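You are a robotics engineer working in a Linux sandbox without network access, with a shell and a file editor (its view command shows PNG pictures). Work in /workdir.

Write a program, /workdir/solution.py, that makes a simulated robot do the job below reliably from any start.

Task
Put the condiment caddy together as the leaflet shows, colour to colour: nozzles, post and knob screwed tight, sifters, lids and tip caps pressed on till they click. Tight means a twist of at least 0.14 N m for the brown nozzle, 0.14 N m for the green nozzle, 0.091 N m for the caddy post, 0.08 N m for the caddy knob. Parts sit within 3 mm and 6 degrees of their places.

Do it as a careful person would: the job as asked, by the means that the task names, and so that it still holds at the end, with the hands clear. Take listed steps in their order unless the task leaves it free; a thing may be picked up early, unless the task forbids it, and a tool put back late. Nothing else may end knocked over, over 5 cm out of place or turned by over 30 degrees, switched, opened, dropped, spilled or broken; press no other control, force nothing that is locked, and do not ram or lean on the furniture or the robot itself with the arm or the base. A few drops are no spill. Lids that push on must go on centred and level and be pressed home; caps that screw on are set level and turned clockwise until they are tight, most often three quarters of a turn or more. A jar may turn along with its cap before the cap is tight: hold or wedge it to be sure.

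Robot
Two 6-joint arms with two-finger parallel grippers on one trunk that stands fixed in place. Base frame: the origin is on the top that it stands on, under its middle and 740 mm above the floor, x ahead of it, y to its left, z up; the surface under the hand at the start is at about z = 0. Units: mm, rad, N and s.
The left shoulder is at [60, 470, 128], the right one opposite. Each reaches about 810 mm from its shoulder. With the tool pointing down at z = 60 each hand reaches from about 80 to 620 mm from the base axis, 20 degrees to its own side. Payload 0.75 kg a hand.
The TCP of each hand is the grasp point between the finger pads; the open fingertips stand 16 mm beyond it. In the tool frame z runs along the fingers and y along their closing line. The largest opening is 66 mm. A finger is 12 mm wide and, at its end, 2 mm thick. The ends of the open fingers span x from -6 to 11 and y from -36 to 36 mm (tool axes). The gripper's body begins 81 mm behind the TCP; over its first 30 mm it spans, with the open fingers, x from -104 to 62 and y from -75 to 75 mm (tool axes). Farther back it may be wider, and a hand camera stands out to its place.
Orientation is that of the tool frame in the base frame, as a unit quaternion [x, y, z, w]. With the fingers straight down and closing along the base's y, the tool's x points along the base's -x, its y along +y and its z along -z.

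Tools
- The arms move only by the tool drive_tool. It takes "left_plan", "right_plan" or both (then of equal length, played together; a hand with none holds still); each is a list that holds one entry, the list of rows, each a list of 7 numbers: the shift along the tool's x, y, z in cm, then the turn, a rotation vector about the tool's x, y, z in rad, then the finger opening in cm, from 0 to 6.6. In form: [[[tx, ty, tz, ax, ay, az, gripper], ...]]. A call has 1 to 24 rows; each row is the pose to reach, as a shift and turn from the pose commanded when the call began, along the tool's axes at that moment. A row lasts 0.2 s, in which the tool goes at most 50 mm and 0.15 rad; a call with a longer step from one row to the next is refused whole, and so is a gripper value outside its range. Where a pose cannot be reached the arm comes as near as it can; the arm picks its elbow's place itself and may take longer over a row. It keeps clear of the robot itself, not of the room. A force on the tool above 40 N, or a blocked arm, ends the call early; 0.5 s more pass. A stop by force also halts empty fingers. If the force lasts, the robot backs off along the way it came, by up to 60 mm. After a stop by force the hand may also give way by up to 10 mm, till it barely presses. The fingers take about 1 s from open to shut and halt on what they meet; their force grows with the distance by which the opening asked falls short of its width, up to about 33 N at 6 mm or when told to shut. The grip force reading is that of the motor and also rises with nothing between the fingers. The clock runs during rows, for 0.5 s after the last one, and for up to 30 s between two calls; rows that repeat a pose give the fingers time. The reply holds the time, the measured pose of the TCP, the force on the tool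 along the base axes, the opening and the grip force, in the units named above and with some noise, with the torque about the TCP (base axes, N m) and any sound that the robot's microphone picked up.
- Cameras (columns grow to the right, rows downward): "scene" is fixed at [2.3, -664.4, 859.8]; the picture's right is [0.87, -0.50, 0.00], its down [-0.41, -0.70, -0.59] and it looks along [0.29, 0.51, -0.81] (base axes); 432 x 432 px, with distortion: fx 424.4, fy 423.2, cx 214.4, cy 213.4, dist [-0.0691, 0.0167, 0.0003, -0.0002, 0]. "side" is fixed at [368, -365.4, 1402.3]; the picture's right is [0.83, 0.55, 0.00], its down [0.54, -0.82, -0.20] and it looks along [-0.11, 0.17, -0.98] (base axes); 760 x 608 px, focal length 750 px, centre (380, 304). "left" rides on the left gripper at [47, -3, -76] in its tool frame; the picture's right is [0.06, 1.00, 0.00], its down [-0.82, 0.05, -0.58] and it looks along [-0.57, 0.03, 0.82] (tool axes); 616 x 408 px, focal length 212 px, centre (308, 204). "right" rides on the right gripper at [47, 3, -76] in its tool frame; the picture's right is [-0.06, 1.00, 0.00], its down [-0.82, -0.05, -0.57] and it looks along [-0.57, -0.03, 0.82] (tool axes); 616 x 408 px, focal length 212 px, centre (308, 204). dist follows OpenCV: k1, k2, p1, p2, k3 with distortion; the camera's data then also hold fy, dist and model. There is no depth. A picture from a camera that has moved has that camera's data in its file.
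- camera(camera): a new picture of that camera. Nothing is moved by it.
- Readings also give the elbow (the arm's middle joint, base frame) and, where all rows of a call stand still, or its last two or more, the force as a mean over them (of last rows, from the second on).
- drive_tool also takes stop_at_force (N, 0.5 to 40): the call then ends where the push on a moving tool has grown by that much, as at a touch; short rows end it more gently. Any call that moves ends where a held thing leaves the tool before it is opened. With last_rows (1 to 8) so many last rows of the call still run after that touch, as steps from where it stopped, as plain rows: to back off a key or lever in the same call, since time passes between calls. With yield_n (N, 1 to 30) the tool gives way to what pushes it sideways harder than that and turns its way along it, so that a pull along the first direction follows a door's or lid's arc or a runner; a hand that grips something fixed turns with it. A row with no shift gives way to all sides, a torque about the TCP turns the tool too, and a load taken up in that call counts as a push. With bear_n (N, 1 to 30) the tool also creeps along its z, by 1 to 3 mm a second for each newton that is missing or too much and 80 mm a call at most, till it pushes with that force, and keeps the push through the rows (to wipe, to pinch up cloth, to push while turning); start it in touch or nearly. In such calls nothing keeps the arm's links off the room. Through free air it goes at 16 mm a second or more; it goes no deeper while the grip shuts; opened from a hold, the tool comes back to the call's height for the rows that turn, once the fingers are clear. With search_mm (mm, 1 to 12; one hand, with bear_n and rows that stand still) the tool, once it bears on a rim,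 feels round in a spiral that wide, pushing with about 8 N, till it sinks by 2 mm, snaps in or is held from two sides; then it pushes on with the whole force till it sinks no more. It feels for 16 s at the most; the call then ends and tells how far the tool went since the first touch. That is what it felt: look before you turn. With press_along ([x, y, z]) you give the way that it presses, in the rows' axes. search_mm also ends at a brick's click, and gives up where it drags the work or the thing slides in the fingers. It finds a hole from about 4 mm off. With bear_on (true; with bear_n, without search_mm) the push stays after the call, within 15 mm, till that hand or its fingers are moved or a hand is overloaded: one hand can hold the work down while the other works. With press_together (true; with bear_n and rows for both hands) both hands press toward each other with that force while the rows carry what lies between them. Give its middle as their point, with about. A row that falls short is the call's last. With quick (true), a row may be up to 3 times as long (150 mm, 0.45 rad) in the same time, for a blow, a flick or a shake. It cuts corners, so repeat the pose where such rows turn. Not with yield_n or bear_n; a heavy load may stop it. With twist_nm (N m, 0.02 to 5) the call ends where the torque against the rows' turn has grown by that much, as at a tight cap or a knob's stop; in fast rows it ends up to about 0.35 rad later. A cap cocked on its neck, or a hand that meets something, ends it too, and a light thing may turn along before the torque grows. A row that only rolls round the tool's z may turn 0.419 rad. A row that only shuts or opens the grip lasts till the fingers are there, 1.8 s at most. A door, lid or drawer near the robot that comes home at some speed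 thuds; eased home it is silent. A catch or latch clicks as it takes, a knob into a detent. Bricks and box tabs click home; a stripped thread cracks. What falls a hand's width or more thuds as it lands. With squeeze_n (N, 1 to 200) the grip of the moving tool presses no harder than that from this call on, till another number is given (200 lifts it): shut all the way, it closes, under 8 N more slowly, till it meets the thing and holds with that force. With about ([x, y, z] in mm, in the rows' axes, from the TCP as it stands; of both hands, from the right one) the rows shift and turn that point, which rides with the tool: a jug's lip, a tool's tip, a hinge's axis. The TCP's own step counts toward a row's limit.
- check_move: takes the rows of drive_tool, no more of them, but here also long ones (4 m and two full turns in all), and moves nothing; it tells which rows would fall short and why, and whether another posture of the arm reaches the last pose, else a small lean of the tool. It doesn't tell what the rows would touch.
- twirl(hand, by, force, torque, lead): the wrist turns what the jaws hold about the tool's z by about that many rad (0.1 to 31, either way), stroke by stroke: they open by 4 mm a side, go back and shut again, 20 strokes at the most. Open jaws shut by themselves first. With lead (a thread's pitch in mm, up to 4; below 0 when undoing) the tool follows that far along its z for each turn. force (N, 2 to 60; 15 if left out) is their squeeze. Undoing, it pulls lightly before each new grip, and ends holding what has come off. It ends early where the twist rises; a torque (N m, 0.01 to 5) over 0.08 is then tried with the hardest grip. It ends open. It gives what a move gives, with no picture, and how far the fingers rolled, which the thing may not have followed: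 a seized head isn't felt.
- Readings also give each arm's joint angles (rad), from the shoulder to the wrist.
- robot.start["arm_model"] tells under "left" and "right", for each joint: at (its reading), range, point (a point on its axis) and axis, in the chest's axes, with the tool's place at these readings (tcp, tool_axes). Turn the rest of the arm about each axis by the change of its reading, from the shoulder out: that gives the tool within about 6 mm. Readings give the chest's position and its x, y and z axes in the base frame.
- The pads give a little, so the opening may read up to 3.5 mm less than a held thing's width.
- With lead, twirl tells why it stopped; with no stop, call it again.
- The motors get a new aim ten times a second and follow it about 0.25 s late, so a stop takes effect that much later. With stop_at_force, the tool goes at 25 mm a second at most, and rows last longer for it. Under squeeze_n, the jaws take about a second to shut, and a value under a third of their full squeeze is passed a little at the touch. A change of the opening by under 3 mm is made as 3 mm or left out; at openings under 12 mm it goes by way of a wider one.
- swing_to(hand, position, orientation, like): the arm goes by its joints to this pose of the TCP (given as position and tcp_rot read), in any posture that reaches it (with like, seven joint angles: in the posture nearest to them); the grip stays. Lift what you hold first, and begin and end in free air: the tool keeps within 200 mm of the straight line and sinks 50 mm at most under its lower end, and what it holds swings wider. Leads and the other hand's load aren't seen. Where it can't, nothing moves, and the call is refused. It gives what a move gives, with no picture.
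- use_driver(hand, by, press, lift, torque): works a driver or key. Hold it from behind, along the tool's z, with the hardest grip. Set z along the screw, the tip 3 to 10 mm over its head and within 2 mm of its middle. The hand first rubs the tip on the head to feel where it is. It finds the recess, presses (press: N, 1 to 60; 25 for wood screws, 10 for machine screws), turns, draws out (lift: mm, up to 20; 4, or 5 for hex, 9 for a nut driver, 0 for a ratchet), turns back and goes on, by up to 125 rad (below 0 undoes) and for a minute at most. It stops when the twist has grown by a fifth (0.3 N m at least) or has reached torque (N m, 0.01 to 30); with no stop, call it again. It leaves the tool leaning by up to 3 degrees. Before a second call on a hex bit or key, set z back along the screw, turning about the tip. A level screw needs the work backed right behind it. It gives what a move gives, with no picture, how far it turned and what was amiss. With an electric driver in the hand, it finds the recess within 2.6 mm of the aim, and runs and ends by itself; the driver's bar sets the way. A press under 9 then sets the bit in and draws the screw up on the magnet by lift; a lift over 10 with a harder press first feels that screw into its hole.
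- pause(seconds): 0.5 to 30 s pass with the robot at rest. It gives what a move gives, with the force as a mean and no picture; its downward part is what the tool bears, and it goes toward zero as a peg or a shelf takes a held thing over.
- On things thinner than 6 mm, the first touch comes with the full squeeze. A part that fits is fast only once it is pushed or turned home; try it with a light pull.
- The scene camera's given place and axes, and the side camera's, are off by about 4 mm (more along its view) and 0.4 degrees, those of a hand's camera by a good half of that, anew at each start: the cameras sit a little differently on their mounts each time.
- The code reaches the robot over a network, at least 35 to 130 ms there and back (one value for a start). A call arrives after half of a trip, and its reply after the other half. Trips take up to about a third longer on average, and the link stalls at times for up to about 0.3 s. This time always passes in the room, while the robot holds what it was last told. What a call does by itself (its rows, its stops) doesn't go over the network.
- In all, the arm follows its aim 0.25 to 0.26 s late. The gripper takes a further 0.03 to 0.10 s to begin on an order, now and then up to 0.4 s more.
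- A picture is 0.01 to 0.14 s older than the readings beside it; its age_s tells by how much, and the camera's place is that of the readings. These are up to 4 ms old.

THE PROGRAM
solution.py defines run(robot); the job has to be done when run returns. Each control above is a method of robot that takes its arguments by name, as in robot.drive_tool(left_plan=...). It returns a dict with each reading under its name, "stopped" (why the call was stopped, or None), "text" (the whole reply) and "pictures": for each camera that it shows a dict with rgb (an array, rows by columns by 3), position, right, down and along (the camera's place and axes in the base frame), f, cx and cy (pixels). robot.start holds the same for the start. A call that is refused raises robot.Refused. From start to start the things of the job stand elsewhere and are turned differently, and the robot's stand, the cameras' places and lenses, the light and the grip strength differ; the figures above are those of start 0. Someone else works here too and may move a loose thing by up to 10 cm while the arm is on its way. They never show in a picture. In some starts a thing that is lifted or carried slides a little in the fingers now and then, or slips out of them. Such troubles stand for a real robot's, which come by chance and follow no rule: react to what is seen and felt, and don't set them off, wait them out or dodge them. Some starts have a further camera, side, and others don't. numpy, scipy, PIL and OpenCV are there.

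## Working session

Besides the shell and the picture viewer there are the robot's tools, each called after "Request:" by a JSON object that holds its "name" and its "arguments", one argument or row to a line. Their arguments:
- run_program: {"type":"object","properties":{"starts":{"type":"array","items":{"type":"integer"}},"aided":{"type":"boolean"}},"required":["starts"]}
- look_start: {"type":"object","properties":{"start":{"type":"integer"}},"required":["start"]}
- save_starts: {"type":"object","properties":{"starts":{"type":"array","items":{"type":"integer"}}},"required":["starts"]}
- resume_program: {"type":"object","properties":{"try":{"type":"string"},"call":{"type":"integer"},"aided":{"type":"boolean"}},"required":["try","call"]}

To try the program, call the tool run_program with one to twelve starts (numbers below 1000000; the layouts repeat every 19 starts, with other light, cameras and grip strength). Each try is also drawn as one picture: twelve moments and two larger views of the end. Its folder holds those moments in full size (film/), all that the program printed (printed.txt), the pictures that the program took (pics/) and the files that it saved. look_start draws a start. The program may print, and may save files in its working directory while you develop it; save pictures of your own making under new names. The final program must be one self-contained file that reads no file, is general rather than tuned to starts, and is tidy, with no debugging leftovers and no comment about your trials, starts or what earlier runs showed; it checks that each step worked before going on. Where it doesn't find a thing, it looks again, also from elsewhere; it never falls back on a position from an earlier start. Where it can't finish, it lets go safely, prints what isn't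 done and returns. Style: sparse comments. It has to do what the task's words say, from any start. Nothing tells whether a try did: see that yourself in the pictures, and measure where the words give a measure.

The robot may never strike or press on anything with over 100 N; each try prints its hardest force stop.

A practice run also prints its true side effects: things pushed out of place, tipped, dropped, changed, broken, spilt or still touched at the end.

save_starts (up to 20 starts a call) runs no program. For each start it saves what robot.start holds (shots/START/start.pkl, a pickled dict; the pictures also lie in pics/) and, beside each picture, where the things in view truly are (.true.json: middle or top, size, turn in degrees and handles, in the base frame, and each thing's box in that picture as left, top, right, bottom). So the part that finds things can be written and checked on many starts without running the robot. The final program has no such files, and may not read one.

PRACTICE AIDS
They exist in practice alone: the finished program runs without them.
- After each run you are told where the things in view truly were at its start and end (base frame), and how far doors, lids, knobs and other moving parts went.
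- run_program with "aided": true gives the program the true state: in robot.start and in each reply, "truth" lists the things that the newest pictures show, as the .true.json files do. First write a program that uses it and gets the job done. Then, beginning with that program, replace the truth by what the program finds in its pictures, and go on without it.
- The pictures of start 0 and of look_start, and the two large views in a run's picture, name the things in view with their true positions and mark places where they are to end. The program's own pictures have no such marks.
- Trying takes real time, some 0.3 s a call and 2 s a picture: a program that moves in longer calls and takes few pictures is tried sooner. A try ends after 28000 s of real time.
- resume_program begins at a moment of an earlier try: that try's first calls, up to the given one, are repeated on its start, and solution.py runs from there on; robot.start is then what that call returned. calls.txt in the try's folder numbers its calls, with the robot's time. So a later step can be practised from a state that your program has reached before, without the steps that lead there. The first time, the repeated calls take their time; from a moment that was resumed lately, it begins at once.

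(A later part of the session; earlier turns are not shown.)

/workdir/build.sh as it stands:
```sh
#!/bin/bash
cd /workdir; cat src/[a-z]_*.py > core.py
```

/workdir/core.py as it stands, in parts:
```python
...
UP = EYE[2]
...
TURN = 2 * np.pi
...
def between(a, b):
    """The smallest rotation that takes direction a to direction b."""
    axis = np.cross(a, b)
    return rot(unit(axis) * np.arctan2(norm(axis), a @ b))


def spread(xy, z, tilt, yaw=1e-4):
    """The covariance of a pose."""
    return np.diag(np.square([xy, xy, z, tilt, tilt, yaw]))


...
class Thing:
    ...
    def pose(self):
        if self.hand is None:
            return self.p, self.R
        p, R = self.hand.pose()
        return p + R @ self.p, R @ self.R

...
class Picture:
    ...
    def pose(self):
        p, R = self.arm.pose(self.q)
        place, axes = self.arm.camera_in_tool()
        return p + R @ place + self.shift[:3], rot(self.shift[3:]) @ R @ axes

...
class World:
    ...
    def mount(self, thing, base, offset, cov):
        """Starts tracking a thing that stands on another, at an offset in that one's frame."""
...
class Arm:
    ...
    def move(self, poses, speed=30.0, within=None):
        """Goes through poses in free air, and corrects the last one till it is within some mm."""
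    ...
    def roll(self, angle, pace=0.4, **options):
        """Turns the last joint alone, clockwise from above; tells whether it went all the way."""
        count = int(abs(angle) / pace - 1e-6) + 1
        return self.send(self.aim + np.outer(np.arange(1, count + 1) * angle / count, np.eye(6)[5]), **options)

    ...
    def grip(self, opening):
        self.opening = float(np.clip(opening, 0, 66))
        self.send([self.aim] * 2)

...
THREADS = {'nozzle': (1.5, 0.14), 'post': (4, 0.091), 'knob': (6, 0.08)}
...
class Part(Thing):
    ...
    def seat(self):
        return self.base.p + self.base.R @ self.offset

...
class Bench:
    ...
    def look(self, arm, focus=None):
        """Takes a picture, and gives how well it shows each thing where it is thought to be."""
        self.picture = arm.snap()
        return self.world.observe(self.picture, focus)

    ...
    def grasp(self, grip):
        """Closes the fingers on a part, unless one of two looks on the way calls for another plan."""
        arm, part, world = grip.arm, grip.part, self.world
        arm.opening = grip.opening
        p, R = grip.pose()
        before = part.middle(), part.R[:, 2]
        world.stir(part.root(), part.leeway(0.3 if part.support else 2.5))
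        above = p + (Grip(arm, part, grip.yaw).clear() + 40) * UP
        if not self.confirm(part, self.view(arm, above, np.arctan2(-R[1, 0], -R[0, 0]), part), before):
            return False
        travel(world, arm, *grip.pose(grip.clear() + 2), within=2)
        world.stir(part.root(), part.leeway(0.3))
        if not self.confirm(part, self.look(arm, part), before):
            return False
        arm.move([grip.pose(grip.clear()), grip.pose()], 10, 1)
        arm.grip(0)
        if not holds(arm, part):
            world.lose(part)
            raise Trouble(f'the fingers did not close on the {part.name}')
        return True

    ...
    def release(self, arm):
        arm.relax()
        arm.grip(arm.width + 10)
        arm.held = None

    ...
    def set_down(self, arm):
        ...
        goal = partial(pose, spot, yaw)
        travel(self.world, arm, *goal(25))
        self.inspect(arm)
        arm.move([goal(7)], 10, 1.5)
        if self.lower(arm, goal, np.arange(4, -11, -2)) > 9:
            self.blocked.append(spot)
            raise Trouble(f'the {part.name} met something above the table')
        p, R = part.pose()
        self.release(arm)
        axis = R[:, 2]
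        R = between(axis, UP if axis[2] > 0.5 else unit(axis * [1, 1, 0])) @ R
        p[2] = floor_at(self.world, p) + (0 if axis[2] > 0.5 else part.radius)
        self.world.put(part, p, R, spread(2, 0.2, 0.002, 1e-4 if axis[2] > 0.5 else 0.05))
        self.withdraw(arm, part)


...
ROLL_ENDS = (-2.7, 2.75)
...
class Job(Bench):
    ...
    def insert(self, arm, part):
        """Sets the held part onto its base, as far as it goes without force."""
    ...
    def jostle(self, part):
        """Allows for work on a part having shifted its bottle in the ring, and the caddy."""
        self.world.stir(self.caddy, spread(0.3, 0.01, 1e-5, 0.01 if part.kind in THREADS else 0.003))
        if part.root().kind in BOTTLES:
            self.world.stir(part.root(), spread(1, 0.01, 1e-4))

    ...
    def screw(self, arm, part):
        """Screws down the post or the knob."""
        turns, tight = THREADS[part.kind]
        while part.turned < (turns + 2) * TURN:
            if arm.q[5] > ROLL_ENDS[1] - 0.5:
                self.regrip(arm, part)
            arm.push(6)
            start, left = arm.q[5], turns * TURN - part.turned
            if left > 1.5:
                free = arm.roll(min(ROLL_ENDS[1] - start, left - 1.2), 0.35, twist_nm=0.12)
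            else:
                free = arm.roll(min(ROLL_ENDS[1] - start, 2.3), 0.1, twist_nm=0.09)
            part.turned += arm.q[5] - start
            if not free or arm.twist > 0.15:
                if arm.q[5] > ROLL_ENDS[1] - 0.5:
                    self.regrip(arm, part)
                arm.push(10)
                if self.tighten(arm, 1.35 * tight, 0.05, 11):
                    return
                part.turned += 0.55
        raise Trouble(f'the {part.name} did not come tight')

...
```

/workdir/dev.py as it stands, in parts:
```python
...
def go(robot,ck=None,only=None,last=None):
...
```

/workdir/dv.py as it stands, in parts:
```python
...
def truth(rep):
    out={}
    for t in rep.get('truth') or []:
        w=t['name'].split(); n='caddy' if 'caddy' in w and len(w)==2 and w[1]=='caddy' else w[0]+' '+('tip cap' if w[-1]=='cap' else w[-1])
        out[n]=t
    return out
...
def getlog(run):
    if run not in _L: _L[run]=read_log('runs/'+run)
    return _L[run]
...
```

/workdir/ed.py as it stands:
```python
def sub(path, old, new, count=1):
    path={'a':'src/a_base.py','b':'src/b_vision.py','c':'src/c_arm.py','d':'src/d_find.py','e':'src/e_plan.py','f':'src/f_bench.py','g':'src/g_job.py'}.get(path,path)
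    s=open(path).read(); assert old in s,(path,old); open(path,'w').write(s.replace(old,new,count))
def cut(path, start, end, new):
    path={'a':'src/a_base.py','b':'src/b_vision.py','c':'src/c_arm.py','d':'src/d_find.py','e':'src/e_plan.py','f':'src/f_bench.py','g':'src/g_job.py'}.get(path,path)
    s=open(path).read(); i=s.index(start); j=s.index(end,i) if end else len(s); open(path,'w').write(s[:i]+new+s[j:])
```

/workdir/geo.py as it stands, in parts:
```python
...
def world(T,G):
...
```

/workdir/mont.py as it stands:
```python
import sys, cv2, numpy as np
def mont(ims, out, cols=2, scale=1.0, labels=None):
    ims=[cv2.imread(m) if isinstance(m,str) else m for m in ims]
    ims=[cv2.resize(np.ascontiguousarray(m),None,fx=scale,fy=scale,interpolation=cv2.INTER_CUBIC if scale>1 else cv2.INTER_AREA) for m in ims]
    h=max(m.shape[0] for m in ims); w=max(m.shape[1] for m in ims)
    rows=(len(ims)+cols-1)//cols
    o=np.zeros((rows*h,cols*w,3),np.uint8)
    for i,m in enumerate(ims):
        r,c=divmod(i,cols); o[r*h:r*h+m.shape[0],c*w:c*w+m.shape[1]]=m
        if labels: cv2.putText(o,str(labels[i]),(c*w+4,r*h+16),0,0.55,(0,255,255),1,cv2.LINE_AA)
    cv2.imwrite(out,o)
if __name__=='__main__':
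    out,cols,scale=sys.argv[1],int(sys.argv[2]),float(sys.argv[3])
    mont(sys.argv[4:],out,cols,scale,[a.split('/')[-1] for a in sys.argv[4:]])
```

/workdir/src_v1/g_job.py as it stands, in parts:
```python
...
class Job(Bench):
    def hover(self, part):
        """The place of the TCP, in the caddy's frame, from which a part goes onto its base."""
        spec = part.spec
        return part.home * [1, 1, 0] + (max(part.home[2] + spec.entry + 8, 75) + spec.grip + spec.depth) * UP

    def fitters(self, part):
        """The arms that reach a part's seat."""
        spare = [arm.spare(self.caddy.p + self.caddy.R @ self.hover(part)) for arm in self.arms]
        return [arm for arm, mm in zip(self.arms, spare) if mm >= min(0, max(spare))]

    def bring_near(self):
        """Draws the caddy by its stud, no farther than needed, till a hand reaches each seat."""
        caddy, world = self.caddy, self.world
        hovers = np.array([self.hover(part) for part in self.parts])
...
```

```bash
cd /workdir && python3 - <<'EOF'
from dv import *
for run,a,b in (('024_start1',338,356),('024_start3',404,423),('024_start11',384,400),('024_start6',381,403),('024_start1',236,254),('024_start3',272,286)):
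    L=getlog(run); out=[]
    for n in range(a,b):
        T=truth(L[n][2]); rep=L[n][2]
        if 'caddy' in T:
            c=T['caddy']; k=[k for k in c if 'turn' in k or 'yaw' in k][0]; out.append(f"{n}:{c[k]:.0f}")
        if rep['stopped']: print(rep['stopped'])
    print(run,*out)
print(T['caddy'])
L=getlog('024_start1')
for n in range(343,346): print(L[n][2]['left_joint angles'],L[n][2]['left_wrist_torque'])
EOF
```

```text
stopped in row 14 (left hand): the torque grew by the amount asked; the commanded pose is now the measured one
024_start1 338:94 339:94 340:94 341:94 342:94 343:93 344:93 345:93 346:93 347:93 348:93 349:93 350:93 351:93 352:93 353:93 354:93 355:93
stopped in row 14 (right hand): the torque grew by the amount asked; the commanded pose is now the measured one
024_start3 404:-95 405:-95 406:-96 407:-96 408:-96 409:-96 410:-96 411:-96 412:-96 413:-96 414:-96 415:-96 416:-96 417:-96 418:-96 419:-96 420:-96 421:-96 422:-96
stopped in row 12 (left hand): the torque grew by the amount asked; the commanded pose is now the measured one
024_start11 384:-85 385:-85 386:-85 387:-85 388:-85 389:-85 390:-85 391:-85 392:-85 393:-85 394:-85 395:-85 396:-85 397:-85 398:-85 399:-85
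stopped in row 11 (left hand): the torque grew by the amount asked; the commanded pose is now the measured one
024_start6 381:-95 382:-95 383:-95 384:-95 385:-95 386:-95 387:-95 388:-95 389:-95 390:-95 391:-95 392:-95 393:-95 394:-95 395:-95 396:-95 397:-95 398:-95 399:-95 400:-95 401:-95 402:-95
stopped in row 13 (left hand): the torque grew by the amount asked; the commanded pose is now the measured one
024_start1 236:93 237:93 238:93 239:93 240:93 241:93 242:93 243:93 244:93 245:93 246:93 247:93 248:93 249:93 250:93 251:93 252:93 253:93
stopped in row 12 (right hand): the torque grew by the amount asked; the commanded pose is now the measured one
024_start3 272:-95 273:-95 274:-95 275:-95 276:-95 277:-95 278:-95 279:-95 280:-95 281:-95 282:-95 283:-95 284:-95 285:-95
{'name': 'condiment caddy', 'centre': [336.0, -141.0, 16.0], 'size': [184.0, 184.0, 32.0], 'yaw': -95.0, 'tilt': 0, 'foot_top_z': [0.0, 32.0]}
[1.148, 0.349, 0.0, 1.236, -0.002, 1.534, -2.424] [0.18, 0.07, -0.18]
[1.148, 0.349, 0.0, 1.236, -0.003, 1.534, -2.423] [0.14, 0.01, -0.17]
[1.148, 0.349, 0.0, 1.236, -0.003, 1.539, -2.421] [-0.06, -0.01, -0.07]
```

```bash
cd /workdir && python3 - <<'EOF'
from ed import *
cut('g',"        self.release(arm)\n        height = arm","        arm.grip(0)\n        if not holds",'''        spec = part.spec
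        self.release(arm)
        arm.roll(ROLL_ENDS[0] - arm.q[5])
        arm.drags.append(-arm.twist)
        R = between(arm.pose()[1][:, 2], -UP) @ arm.pose()[1]
        height = spec.rest * max(1 - part.turned / (THREADS[part.kind][0] * TURN), 0)
        self.world.mount(part, part.base, part.offset + height * UP, spread(0.2, 1, 0.003))
        self.jostle(part)
        self.look(arm)
        arm.move([(part.seat() + (height + spec.grip + spec.depth) * UP, R)], within=0.8)
''')
sub('g',"""            if left > 1.5:
                free = arm.roll(min(ROLL_ENDS[1] - start, left - 1.2), 0.35, twist_nm=0.12)
            else:
                free = arm.roll(min(ROLL_ENDS[1] - start, 2.3), 0.1, twist_nm=0.09)
""","""            if left > 1.1:
                free = arm.roll(min(ROLL_ENDS[1] - start, left - 0.9), 0.35, twist_nm=0.12)
            else:
                free = arm.roll(min(ROLL_ENDS[1] - start, 1.4), 0.06, twist_nm=0.08)
""")
EOF
./build.sh; cat > solution.py <<'EOF'
import sys; sys.path.insert(0,'/workdir')
import dev
def run(robot): dev.go(robot)
EOF
```

```text
(no output)
```

Request:
{"name": "run_program", "arguments": {
  "starts": [21,42,65,85],
  "aided": true
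}}

```text
start 21: the program ran to its end; ended at 1351 s after 1014 calls; force stops 0; side effects: none; picture: runs/025_start21/film.png
truly, at the start (base frame, mm): condiment caddy middle [332.0, -151.0, 16.0], turned -94.0 degrees; blue salt shaker middle [424.0, 240.0, 38.0], turned -102.0 degrees; grey pepper shaker middle [424.0, -380.0, 38.0], turned -78.0 degrees; brown soy sauce cruet middle [424.0, -450.0, 59.0], turned -114.0 degrees; red chilli shaker middle [419.0, 176.0, 38.0], turned -99.0 degrees; yellow garlic shaker middle [350.0, -520.0, 38.0], turned -78.0 degrees; green vinegar cruet middle [424.0, 100.0, 59.0], turned -66.0 degrees; blue sifter middle [294.0, -372.0, 11.0], turned 116.0 degrees; blue shaker lid middle [276.0, 100.0, 14.0], turned 90.0 degrees; grey sifter middle [276.0, 170.0, 11.0], turned 90.0 degrees; grey shaker lid middle [338.0, -295.0, 14.0], turned -58.0 degrees; brown nozzle middle [288.0, 10.0, 22.0], turned -128.0 degrees; brown tip cap middle [284.0, -440.0, 13.0], turned 89.0 degrees; red sifter middle [333.0, -449.0, 11.0], turned 98.0 degrees; red shaker lid middle [270.0, -291.0, 14.0], turned -104.0 degrees; yellow sifter middle [350.0, 100.0, 11.0], turned 90.0 degrees
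truly, at the end (base frame, mm): condiment caddy middle [329.0, -154.0, 16.0], turned -94.0 degrees; blue salt shaker middle [306.0, -146.0, 51.0], turned -172.0 degrees; grey pepper shaker middle [274.0, -181.0, 50.0], turned -18.0 degrees; brown soy sauce cruet middle [379.0, -189.0, 71.0], turned -146.0 degrees; red chilli shaker middle [325.0, -215.0, 50.0], turned -38.0 degrees; yellow garlic shaker middle [333.0, -95.0, 50.0], turned -77.0 degrees; green vinegar cruet middle [383.0, -129.0, 71.0], turned -149.0 degrees; blue sifter middle [319.0, -172.0, 41.0], turned 11.0 degrees; blue shaker lid middle [322.0, -178.0, 39.0], turned 9.0 degrees; grey sifter middle [274.0, -181.0, 81.0], turned 90.0 degrees; grey shaker lid middle [274.0, -181.0, 87.0], turned -162.0 degrees; brown nozzle middle [379.0, -189.0, 132.0], turned -114.0 degrees; brown tip cap middle [379.0, -189.0, 142.0], turned -89.0 degrees; red sifter middle [325.0, -215.0, 81.0], turned 130.0 degrees; red shaker lid middle [325.0, -215.0, 87.0], turned 137.0 degrees; yellow sifter middle [333.0, -95.0, 81.0], turned 121.0 degrees
missing after survey []
yellow shaker seated; calls 22-47 t 70 off [1.  0.2 0.1]
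red shaker seated; calls 47-89 t 124 off [0.3 0.2 0.1]
grey shaker seated; calls 89-116 t 160 off [-0.2  0.4  0.1]
blue shaker seated; calls 116-168 t 223 off [ 0.4 -0.2  0. ]
yellow sifter seated; calls 168-221 t 288 off [ 0.  -0.1  0.1]
red sifter seated; calls 221-248 t 318 off [-0.1 -0.2 -0.1]
grey sifter seated; calls 248-301 t 381 off [ 0.1 -0.   0.1]
blue sifter seated; calls 301-329 t 412 off [-0.1 -0.2  0. ]
yellow lid seated; calls 329-378 t 473 off [0.1 0.  0.1]
red lid seated; calls 378-406 t 510 off [0.3 0.1 0.4]
grey lid seated; calls 406-434 t 545 off [ 0.1 -0.   0.4]
blue lid seated; calls 434-486 t 608 off [0.  0.1 0.1]
green cruet seated; calls 486-537 t 675 off [-0.8 -0.9  0. ]
brown cruet seated; calls 537-563 t 706 off [0.5 0.4 0. ]
green nozzle seated; calls 563-624 t 788 off [-0.1  0.1  0.2]
brown nozzle seated; calls 624-698 t 888 off [-0.1  0.   0.2]
green tip cap seated; calls 698-749 t 956 off [0.  0.  0.1]
brown tip cap seated; calls 749-795 t 1018 off [ 0.1 -0.1  0.2]
Setback: the post did not go onto its base.
Setback: the post did not go onto its base.
Setback: no hand can get at the post.
Setback: no hand can get at the post.
Setback: no hand can get at the post.
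Not done: post, knob.
cpu 87

start 42: the program ran to its end; ended at 1483 s after 1178 calls; force stops 0; side effects: none; picture: runs/025_start42/film.png
truly, at the start (base frame, mm): condiment caddy middle [337.0, -127.0, 16.0], turned -90.0 degrees; blue salt shaker middle [424.0, 240.0, 38.0], turned -102.0 degrees; grey pepper shaker middle [424.0, -380.0, 38.0], turned -78.0 degrees; brown soy sauce cruet middle [424.0, -450.0, 59.0], turned -114.0 degrees; red chilli shaker middle [423.0, 173.0, 38.0], turned 105.0 degrees; yellow garlic shaker middle [350.0, -520.0, 38.0], turned -78.0 degrees; green vinegar cruet middle [412.0, 78.0, 59.0], turned -89.0 degrees; blue sifter middle [276.0, -380.0, 11.0], turned 90.0 degrees; blue shaker lid middle [276.0, 100.0, 14.0], turned 90.0 degrees; grey sifter middle [336.0, 172.0, 11.0], turned 130.0 degrees; grey shaker lid middle [350.0, -310.0, 14.0], turned 90.0 degrees; brown nozzle middle [320.0, 39.0, 22.0], turned -74.0 degrees; brown tip cap middle [276.0, -450.0, 17.0], turned 90.0 degrees; red sifter middle [337.0, -438.0, 11.0], turned -152.0 degrees; red shaker lid middle [276.0, -310.0, 14.0], turned 90.0 degrees; yellow sifter middle [350.0, 100.0, 11.0], turned 90.0 degrees
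truly, at the end (base frame, mm): condiment caddy middle [334.0, -129.0, 16.0], turned -89.0 degrees; blue salt shaker middle [282.0, -100.0, 50.0], turned -57.0 degrees; grey pepper shaker middle [282.0, -161.0, 50.0], turned -18.0 degrees; brown soy sauce cruet middle [387.0, -158.0, 71.0], turned -129.0 degrees; red chilli shaker middle [335.0, -189.0, 50.0], turned 150.0 degrees; yellow garlic shaker middle [334.0, -70.0, 50.0], turned -77.0 degrees; green vinegar cruet middle [385.0, -99.0, 71.0], turned -30.0 degrees; blue sifter middle [282.0, -100.0, 81.0], turned 90.0 degrees; blue shaker lid middle [282.0, -100.0, 87.0], turned 136.0 degrees; grey sifter middle [282.0, -161.0, 81.0], turned -157.0 degrees; grey shaker lid middle [282.0, -161.0, 87.0], turned 136.0 degrees; brown nozzle middle [387.0, -158.0, 132.0], turned -143.0 degrees; brown tip cap middle [387.0, -158.0, 142.0], turned 91.0 degrees; red sifter middle [335.0, -189.0, 81.0], turned -113.0 degrees; red shaker lid middle [335.0, -189.0, 87.0], turned 120.0 degrees; yellow sifter middle [334.0, -70.0, 81.0], turned 91.0 degrees
missing after survey []
yellow shaker seated; calls 22-46 t 68 off [ 0.7 -0.2  0.1]
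red shaker seated; calls 46-93 t 126 off [ 0.7 -0.4  0. ]
grey shaker seated; calls 93-119 t 157 off [0.  0.8 0.1]
blue shaker seated; calls 119-174 t 220 off [0.5 0.5 0. ]
Setback: the fingers did not close on the yellow sifter.
Setback: the fingers did not close on the yellow sifter.
yellow sifter seated; calls 203-265 t 333 off [ 0.1 -0.1  0.2]
Setback: the fingers did not close on the red sifter.
Setback: the fingers did not close on the red sifter.
red sifter seated; calls 292-340 t 420 off [0.2 0.  0.3]
Setback: the fingers did not close on the grey sifter.
Setback: the fingers did not close on the grey sifter.
Setback: the fingers did not close on the grey sifter.
grey sifter seated; calls 412-451 t 563 off [ 0.2 -0.1  0.2]
Setback: the fingers did not close on the blue sifter.
blue sifter seated; calls 461-499 t 620 off [-0.   0.1  0.2]
yellow lid seated; calls 499-549 t 679 off [ 0.  -0.   0.4]
red lid seated; calls 549-577 t 707 off [ 0.3 -0.1  0.4]
grey lid seated; calls 577-606 t 738 off [0.1 0.  0.2]
blue lid seated; calls 606-658 t 798 off [0.1 0.1 0.2]
green cruet seated; calls 658-709 t 863 off [-1.5 -0.5  0. ]
brown cruet seated; calls 709-735 t 894 off [-1.3 -0.7  0. ]
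green nozzle seated; calls 735-797 t 975 off [-0.1  0.   0.2]
brown nozzle seated; calls 797-860 t 1057 off [-0.   0.1  0.2]
green tip cap seated; calls 860-946 t 1172 off [0.1 0.  0.1]
brown tip cap seated; calls 946-976 t 1202 off [0. 0. 0.]
post seated; calls 976-1053 t 1310 off [-0.  -0.1 -0. ]
knob seated; calls 1053-1177 t 1479 off [-0.1 -0.   0.2]
The caddy is put together.
cpu 79

start 65: the program ran to its end; ended at 1810 s after 1360 calls; force stops 0; side effects: none; picture: runs/025_start65/film.png
truly, at the start (base frame, mm): condiment caddy middle [339.0, -145.0, 16.0], turned -91.0 degrees; blue salt shaker middle [424.0, 240.0, 38.0], turned -102.0 degrees; grey pepper shaker middle [424.0, -380.0, 38.0], turned -78.0 degrees; brown soy sauce cruet middle [424.0, -450.0, 59.0], turned -114.0 degrees; red chilli shaker middle [425.0, 164.0, 38.0], turned -6.0 degrees; yellow garlic shaker middle [350.0, -520.0, 38.0], turned -78.0 degrees; green vinegar cruet middle [415.0, 37.0, 59.0], turned -114.0 degrees; blue sifter middle [276.0, -380.0, 11.0], turned 90.0 degrees; blue shaker lid middle [276.0, 100.0, 14.0], turned 90.0 degrees; grey sifter middle [276.0, 170.0, 11.0], turned 90.0 degrees; grey shaker lid middle [350.0, -310.0, 14.0], turned 90.0 degrees; brown nozzle middle [276.0, 30.0, 22.0], turned 90.0 degrees; brown tip cap middle [276.0, -450.0, 17.0], turned 90.0 degrees; red sifter middle [350.0, -450.0, 11.0], turned 90.0 degrees; red shaker lid middle [276.0, -310.0, 14.0], turned 90.0 degrees; yellow sifter middle [350.0, 100.0, 11.0], turned 90.0 degrees
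truly, at the end (base frame, mm): condiment caddy middle [340.0, -143.0, 16.0], turned -91.0 degrees; blue salt shaker middle [319.0, -129.0, 51.0], turned -95.0 degrees; grey pepper shaker middle [287.0, -174.0, 50.0], turned -17.0 degrees; brown soy sauce cruet middle [391.0, -175.0, 71.0], turned -142.0 degrees; red chilli shaker middle [340.0, -203.0, 50.0], turned 9.0 degrees; yellow garlic shaker middle [341.0, -83.0, 50.0], turned -81.0 degrees; green vinegar cruet middle [435.0, -97.0, 45.0], turned 63.0 degrees; blue sifter middle [349.0, -127.0, 43.0], turned 94.0 degrees; blue shaker lid middle [355.0, -126.0, 41.0], turned 80.0 degrees; grey sifter middle [287.0, -174.0, 81.0], turned 92.0 degrees; grey shaker lid middle [287.0, -174.0, 87.0], turned 135.0 degrees; brown nozzle middle [391.0, -175.0, 132.0], turned 34.0 degrees; brown tip cap middle [391.0, -175.0, 142.0], turned 90.0 degrees; red sifter middle [340.0, -203.0, 81.0], turned 122.0 degrees; red shaker lid middle [340.0, -203.0, 87.0], turned 119.0 degrees; yellow sifter middle [341.0, -83.0, 81.0], turned 163.0 degrees
missing after survey []
yellow shaker seated; calls 22-45 t 65 off [-0.7 -0.3  0.1]
red shaker seated; calls 45-95 t 125 off [0.6 1.1 0. ]
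grey shaker seated; calls 95-123 t 159 off [1.1 0.4 0.1]
blue shaker seated; calls 123-174 t 219 off [0.2 0.7 0. ]
yellow sifter seated; calls 174-234 t 287 off [ 0.1 -0.1  0.1]
red sifter seated; calls 234-264 t 318 off [-0.   0.2 -0.1]
grey sifter seated; calls 264-314 t 375 off [-0.1 -0.2 -0.1]
blue sifter seated; calls 314-343 t 405 off [0.2 0.1 0.2]
yellow lid seated; calls 343-392 t 463 off [0.  0.  0.3]
red lid seated; calls 392-427 t 498 off [ 0.  -0.   0.2]
grey lid seated; calls 427-458 t 530 off [0.1 0.  0.1]
blue lid seated; calls 458-516 t 594 off [0. 0. 0.]
green cruet seated; calls 516-567 t 658 off [-0.1  0.8  0. ]
brown cruet seated; calls 567-595 t 690 off [0.6 0.3 0. ]
green nozzle seated; calls 595-657 t 768 off [-0.1  0.1  0.2]
brown nozzle seated; calls 657-742 t 870 off [-0.   0.1  0.2]
green tip cap seated; calls 742-797 t 940 off [0.1 0.  0.1]
brown tip cap seated; calls 797-830 t 975 off [0.1 0.  0.1]
Setback: the post did not go onto its base.
Setback: the post could not be stood up within reach.
Setback: the post could not be stood up within reach.
Setback: the post could not be stood up within reach.
Setback: the post could not be stood up within reach.
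Not done: post, knob.
cpu 217

start 85: the program ran to its end; ended at 1306 s after 1014 calls; force stops 0; side effects: none; picture: runs/025_start85/film.png
truly, at the start (base frame, mm): condiment caddy middle [316.0, -148.0, 16.0], turned -8.0 degrees; blue salt shaker middle [424.0, 240.0, 38.0], turned -102.0 degrees; grey pepper shaker middle [424.0, -380.0, 38.0], turned -78.0 degrees; brown soy sauce cruet middle [424.0, -450.0, 59.0], turned -114.0 degrees; red chilli shaker middle [373.0, 175.0, 38.0], turned 157.0 degrees; yellow garlic shaker middle [350.0, -520.0, 38.0], turned -78.0 degrees; green vinegar cruet middle [424.0, 100.0, 59.0], turned -66.0 degrees; blue sifter middle [276.0, -380.0, 11.0], turned 90.0 degrees; blue shaker lid middle [295.0, 87.0, 14.0], turned -179.0 degrees; grey sifter middle [276.0, 170.0, 11.0], turned 90.0 degrees; grey shaker lid middle [350.0, -310.0, 14.0], turned 90.0 degrees; brown nozzle middle [298.0, 13.0, 22.0], turned 170.0 degrees; brown tip cap middle [263.0, -439.0, 13.0], turned -79.0 degrees; red sifter middle [350.0, -450.0, 11.0], turned 90.0 degrees; red shaker lid middle [275.0, -295.0, 14.0], turned -18.0 degrees; yellow sifter middle [350.0, 100.0, 11.0], turned 90.0 degrees
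truly, at the end (base frame, mm): condiment caddy middle [315.0, -149.0, 16.0], turned -8.0 degrees; blue salt shaker middle [278.0, -195.0, 50.0], turned -133.0 degrees; grey pepper shaker middle [337.0, -205.0, 50.0], turned -4.0 degrees; brown soy sauce cruet middle [352.0, -102.0, 71.0], turned 121.0 degrees; red chilli shaker middle [374.0, -158.0, 50.0], turned 156.0 degrees; yellow garlic shaker middle [255.0, -141.0, 50.0], turned -79.0 degrees; green vinegar cruet middle [293.0, -94.0, 71.0], turned -141.0 degrees; blue sifter middle [278.0, -195.0, 81.0], turned 89.0 degrees; blue shaker lid middle [278.0, -195.0, 87.0], turned 166.0 degrees; grey sifter middle [337.0, -205.0, 81.0], turned 91.0 degrees; grey shaker lid middle [337.0, -205.0, 87.0], turned 149.0 degrees; brown nozzle middle [352.0, -102.0, 132.0], turned 14.0 degrees; brown tip cap middle [352.0, -102.0, 142.0], turned -1.0 degrees; red sifter middle [374.0, -158.0, 81.0], turned 118.0 degrees; red shaker lid middle [374.0, -158.0, 87.0], turned 72.0 degrees; yellow sifter middle [255.0, -141.0, 81.0], turned 120.0 degrees
missing after survey []
yellow shaker seated; calls 22-48 t 70 off [ 0.9 -0.3  0.1]
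red shaker seated; calls 48-100 t 135 off [0.7 0.7 0. ]
grey shaker seated; calls 100-126 t 168 off [0.5 0.3 0.1]
blue shaker seated; calls 126-174 t 232 off [0.9 1.  0. ]
yellow sifter seated; calls 174-229 t 297 off [ 0.2 -0.   0.2]
red sifter seated; calls 229-260 t 331 off [-0.1  0.2 -0.2]
grey sifter seated; calls 260-315 t 396 off [ 0.2 -0.   0.2]
blue sifter seated; calls 315-345 t 428 off [0.2 0.1 0.3]
yellow lid seated; calls 345-397 t 492 off [-0. -0.  0.]
red lid seated; calls 397-428 t 528 off [ 0.  -0.   0.2]
grey lid seated; calls 428-455 t 560 off [0.1 0.1 0.3]
blue lid seated; calls 455-508 t 623 off [ 0.2 -0.1  0.5]
green cruet seated; calls 508-553 t 681 off [-1.2 -0.   0. ]
brown cruet seated; calls 553-580 t 714 off [0.2 0.8 0. ]
green nozzle seated; calls 580-642 t 796 off [-0.1  0.1  0.2]
brown nozzle seated; calls 642-705 t 877 off [-0.   0.1  0.2]
green tip cap seated; calls 705-753 t 934 off [ 0.1 -0.   0.1]
brown tip cap seated; calls 753-807 t 1003 off [0.  0.  0.1]
post seated; calls 807-880 t 1108 off [-0. -0.  0.]
knob seated; calls 880-1012 t 1299 off [-0.1 -0.   0.2]
The caddy is put together.
cpu 58
```

```bash
cd /workdir; ls; wc -l src/*.py; cat lg.sh; cat dev.py
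```

```text
G.pkl
P0.pkl
P1.pkl
T0.pkl
__pycache__
build.sh
col.pkl
common.py
core.py
crop.py
dev.py
dev0.py
dj.py
dv.py
ed.py
ex.py
exp008.py
geo.py
kin.py
lg.sh
mont.py
moved.py
moves.pkl
pics
runs
shots
solution.py
src
src_v1
start0
t1.py
t10.py
t11.py
t12.py
t13.py
t14.py
t15.py
t16.py
t17.py
t18.py
t19.py
t2.py
t20.py
t21.py
t22.py
t23.py
t24.py
t25.py
t26.py
t27.py
t28.py
t29.py
t3.py
t30.py
t4.py
t5.py
t6.py
t7.py
t8.py
t9.py
tw.py
v
  291 src/a_base.py
  328 src/b_vision.py
  206 src/c_arm.py
  220 src/d_find.py
  109 src/e_plan.py
  391 src/f_bench.py
  346 src/g_job.py
 1891 total
#!/bin/bash
# lg.sh run from to [pattern to keep]
awk -v a=$2 -v b=$3 '$1>=a && $1<=b' runs/$1/log.txt | grep -E "${4:-.}" | grep -v "> park" | sed -E 's/^ *([0-9]+) +[0-9.]+ +/\1 /; s/ +/ /g' | cut -c1-${5:-170}
# development harness: logs and checkpoints round core
import sys, os, pickle, time, traceback, functools
sys.path.insert(0,'/workdir')
import numpy as np, cv2
import core
from core import *
from dv import overlay, truth
from dev0 import Log
class Count(Log):
    def __init__(s,robot):
        s.truth={}; super().__init__(robot); s.n=0
    def _put(s,name,kw,rep):
        s.__dict__['n']=s.__dict__.get('n',-1)+1; s.truth.update(truth(rep)); s.t=rep.get('t',s.__dict__.get('t',0)); super()._put(name,kw,rep)
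G={'depth':0}
def log(*a):
    G['f'].write(f"{G['robot'].n:4d} {G['robot'].t:6.1f} "+'  '*G['depth']+' '.join(str(x) for x in a)+'\n'); G['f'].flush()
def save(J,name):
    r=J.arms[0].robot; pic=J.__dict__.pop('picture',None); reps=[a.reply for a in J.arms]
    for a in J.arms: a.robot=None; a.reply={k:v for k,v in a.reply.items() if k!='pictures'}
    os.makedirs('ck',exist_ok=True); pickle.dump(J,open(f'ck/{r.n:04d} {name}.ck','wb'))
    for a,rep in zip(J.arms,reps): a.robot=r; a.reply=rep
    J.picture=pic
def extra(rep):
    return [l for l in rep['text'].split('\n') if l and not l.startswith(('left_','right_','chest','t:','left joints','right joints','truth'))]
def brief(x):
    if isinstance(x,Thing): return x.name
    if isinstance(x,Arm): return x.side
    if isinstance(x,Grip): return f'Grip({x.arm.side},{x.part.name},yaw {x.yaw:.2f},lean {x.lean:.2f},open {x.opening})'
    if isinstance(x,np.ndarray): return str(x.round(1)) if x.size<8 else '..'
    if isinstance(x,(float,np.floating)): return f'{x:.2f}'
    if isinstance(x,(list,tuple)): return '['+','.join(brief(y) for y in x[:5])+']'
    if isinstance(x,(int,bool,np.bool_,str)): return str(x)
    return ''
def trace(cls,name):
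    f=getattr(cls,name)
    def g(self,*a,**k):
        log('>',name,*[brief(x) for x in a]); G['depth']+=1
        try: r=f(self,*a,**k)
        except Trouble as e: log('TROUBLE',e); raise
        finally: G['depth']-=1
        if brief(r): log('=',name,brief(r))
        return r
    setattr(cls,name,g)
def hook():
    for n in 'search detect good_grip grasp lift lower withdraw set_down'.split(): trace(Bench,n)
    for n in 'check_caddy insert bear_on click regrip tighten screw screw_nozzle recover put_away'.split(): trace(Job,n)
    send=Arm.send
    def send2(a,aims,**k):
        r=send(a,aims,**k); p,R=a.pose(); h=a.held
        log(a.side[0],len(aims),p.round(1),'tilt',np.degrees(R[:2,2]).round(1),'q6 %.2f'%a.q[5],'F',a.force.round(1),'T',a.twist,'w',a.width,k or '',*extra(a.reply)); return r
    Arm.send=send2
    look=Bench.look
    def look2(J,arm,focus=None):
        snap=arm.snap; 
        def s2():
            pic=snap(); del arm.snap; save(J,'look'); return pic
        arm.snap=s2
        Q=look(J,arm,focus); log('LOOK',{t.name:round(float(q),2) for t,q in Q.items() if q is not None and t.kind!='tray'})
        os.makedirs('ov',exist_ok=True); cv2.imwrite(f"ov/{G['robot'].n:04d}.jpg",overlay(J.world,J.picture,2),[1,88]); return Q
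    Bench.look=look2
    track=World.track
    def track2(W,pic,t,*a):
        p0,R0=t.p,t.R; q=track(W,pic,t,*a)
        if a and norm(t.p-p0)>0: log('RECAPTURED',t.name,q,p0.round(1),'->',t.p.round(1))
        if t.hand and t.pieces: log('in hand',t.name,q and round(float(q),2),p0.round(1),'->',t.p.round(1),'axis',np.degrees(R0[:2,2]).round(1),'->',np.degrees(t.R[:2,2]).round(1))
        return q
    World.track=track2
    install=Job.install
    def install2(J,part):
        save(J,'install '+part.name); log('=== install',part.name); n=G['robot'].n
        install(J,part)
        s=f'{part.name} seated; calls {n}-{G["robot"].n} t {G["robot"].t:.0f} off {(part.p-part.seat()).round(1)}'; log(s); print(s)
    Job.install=install2
    survey=Bench.survey
    def survey2(J):
        survey(J); save(J,'survey'); T=G['robot'].truth
        log('errors',[np.degrees(a.errors[:6]).round(1) for a in J.arms])
        for t in J.world.things: log(t.name,t.middle().round(1),t.R[:,2].round(2),T.get(t.name,{}).get('centre',''))
        print('missing after survey',[t.name for t in J.parts if t not in J.world.things])
    Bench.survey=survey2
def go(robot,ck=None,only=None,last=None):
    robot=Count(robot); G['robot']=robot; G['f']=open('log.txt','w'); hook()
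    try:
        if ck is None and only is None: return core.run(robot)
        if ck:
            J=pickle.load(open(ck,'rb')); robot.n=int(os.path.basename(ck)[:4])
            for a in J.arms: a.robot=robot
            for t in J.parts:
                t.spec=KINDS[t.kind]; t.pieces=[(PROFILES[t.kind],np.zeros(3),t.colour)]; t.offset[2]=t.spec.seat
        else:
            J=Job(robot); J.survey()
        if callable(only): return only(J)
        for part in J.parts:
            if not part.done and (only is None or part.name in only or part.kind in only) and (part.base is J.caddy or part.base.done): J.attempt(partial(J.install,part),3,lambda:part.done)
        J.finish()
    except Exception: traceback.print_exc(file=sys.stdout)
    finally: print('cpu',round(time.process_time()))
```

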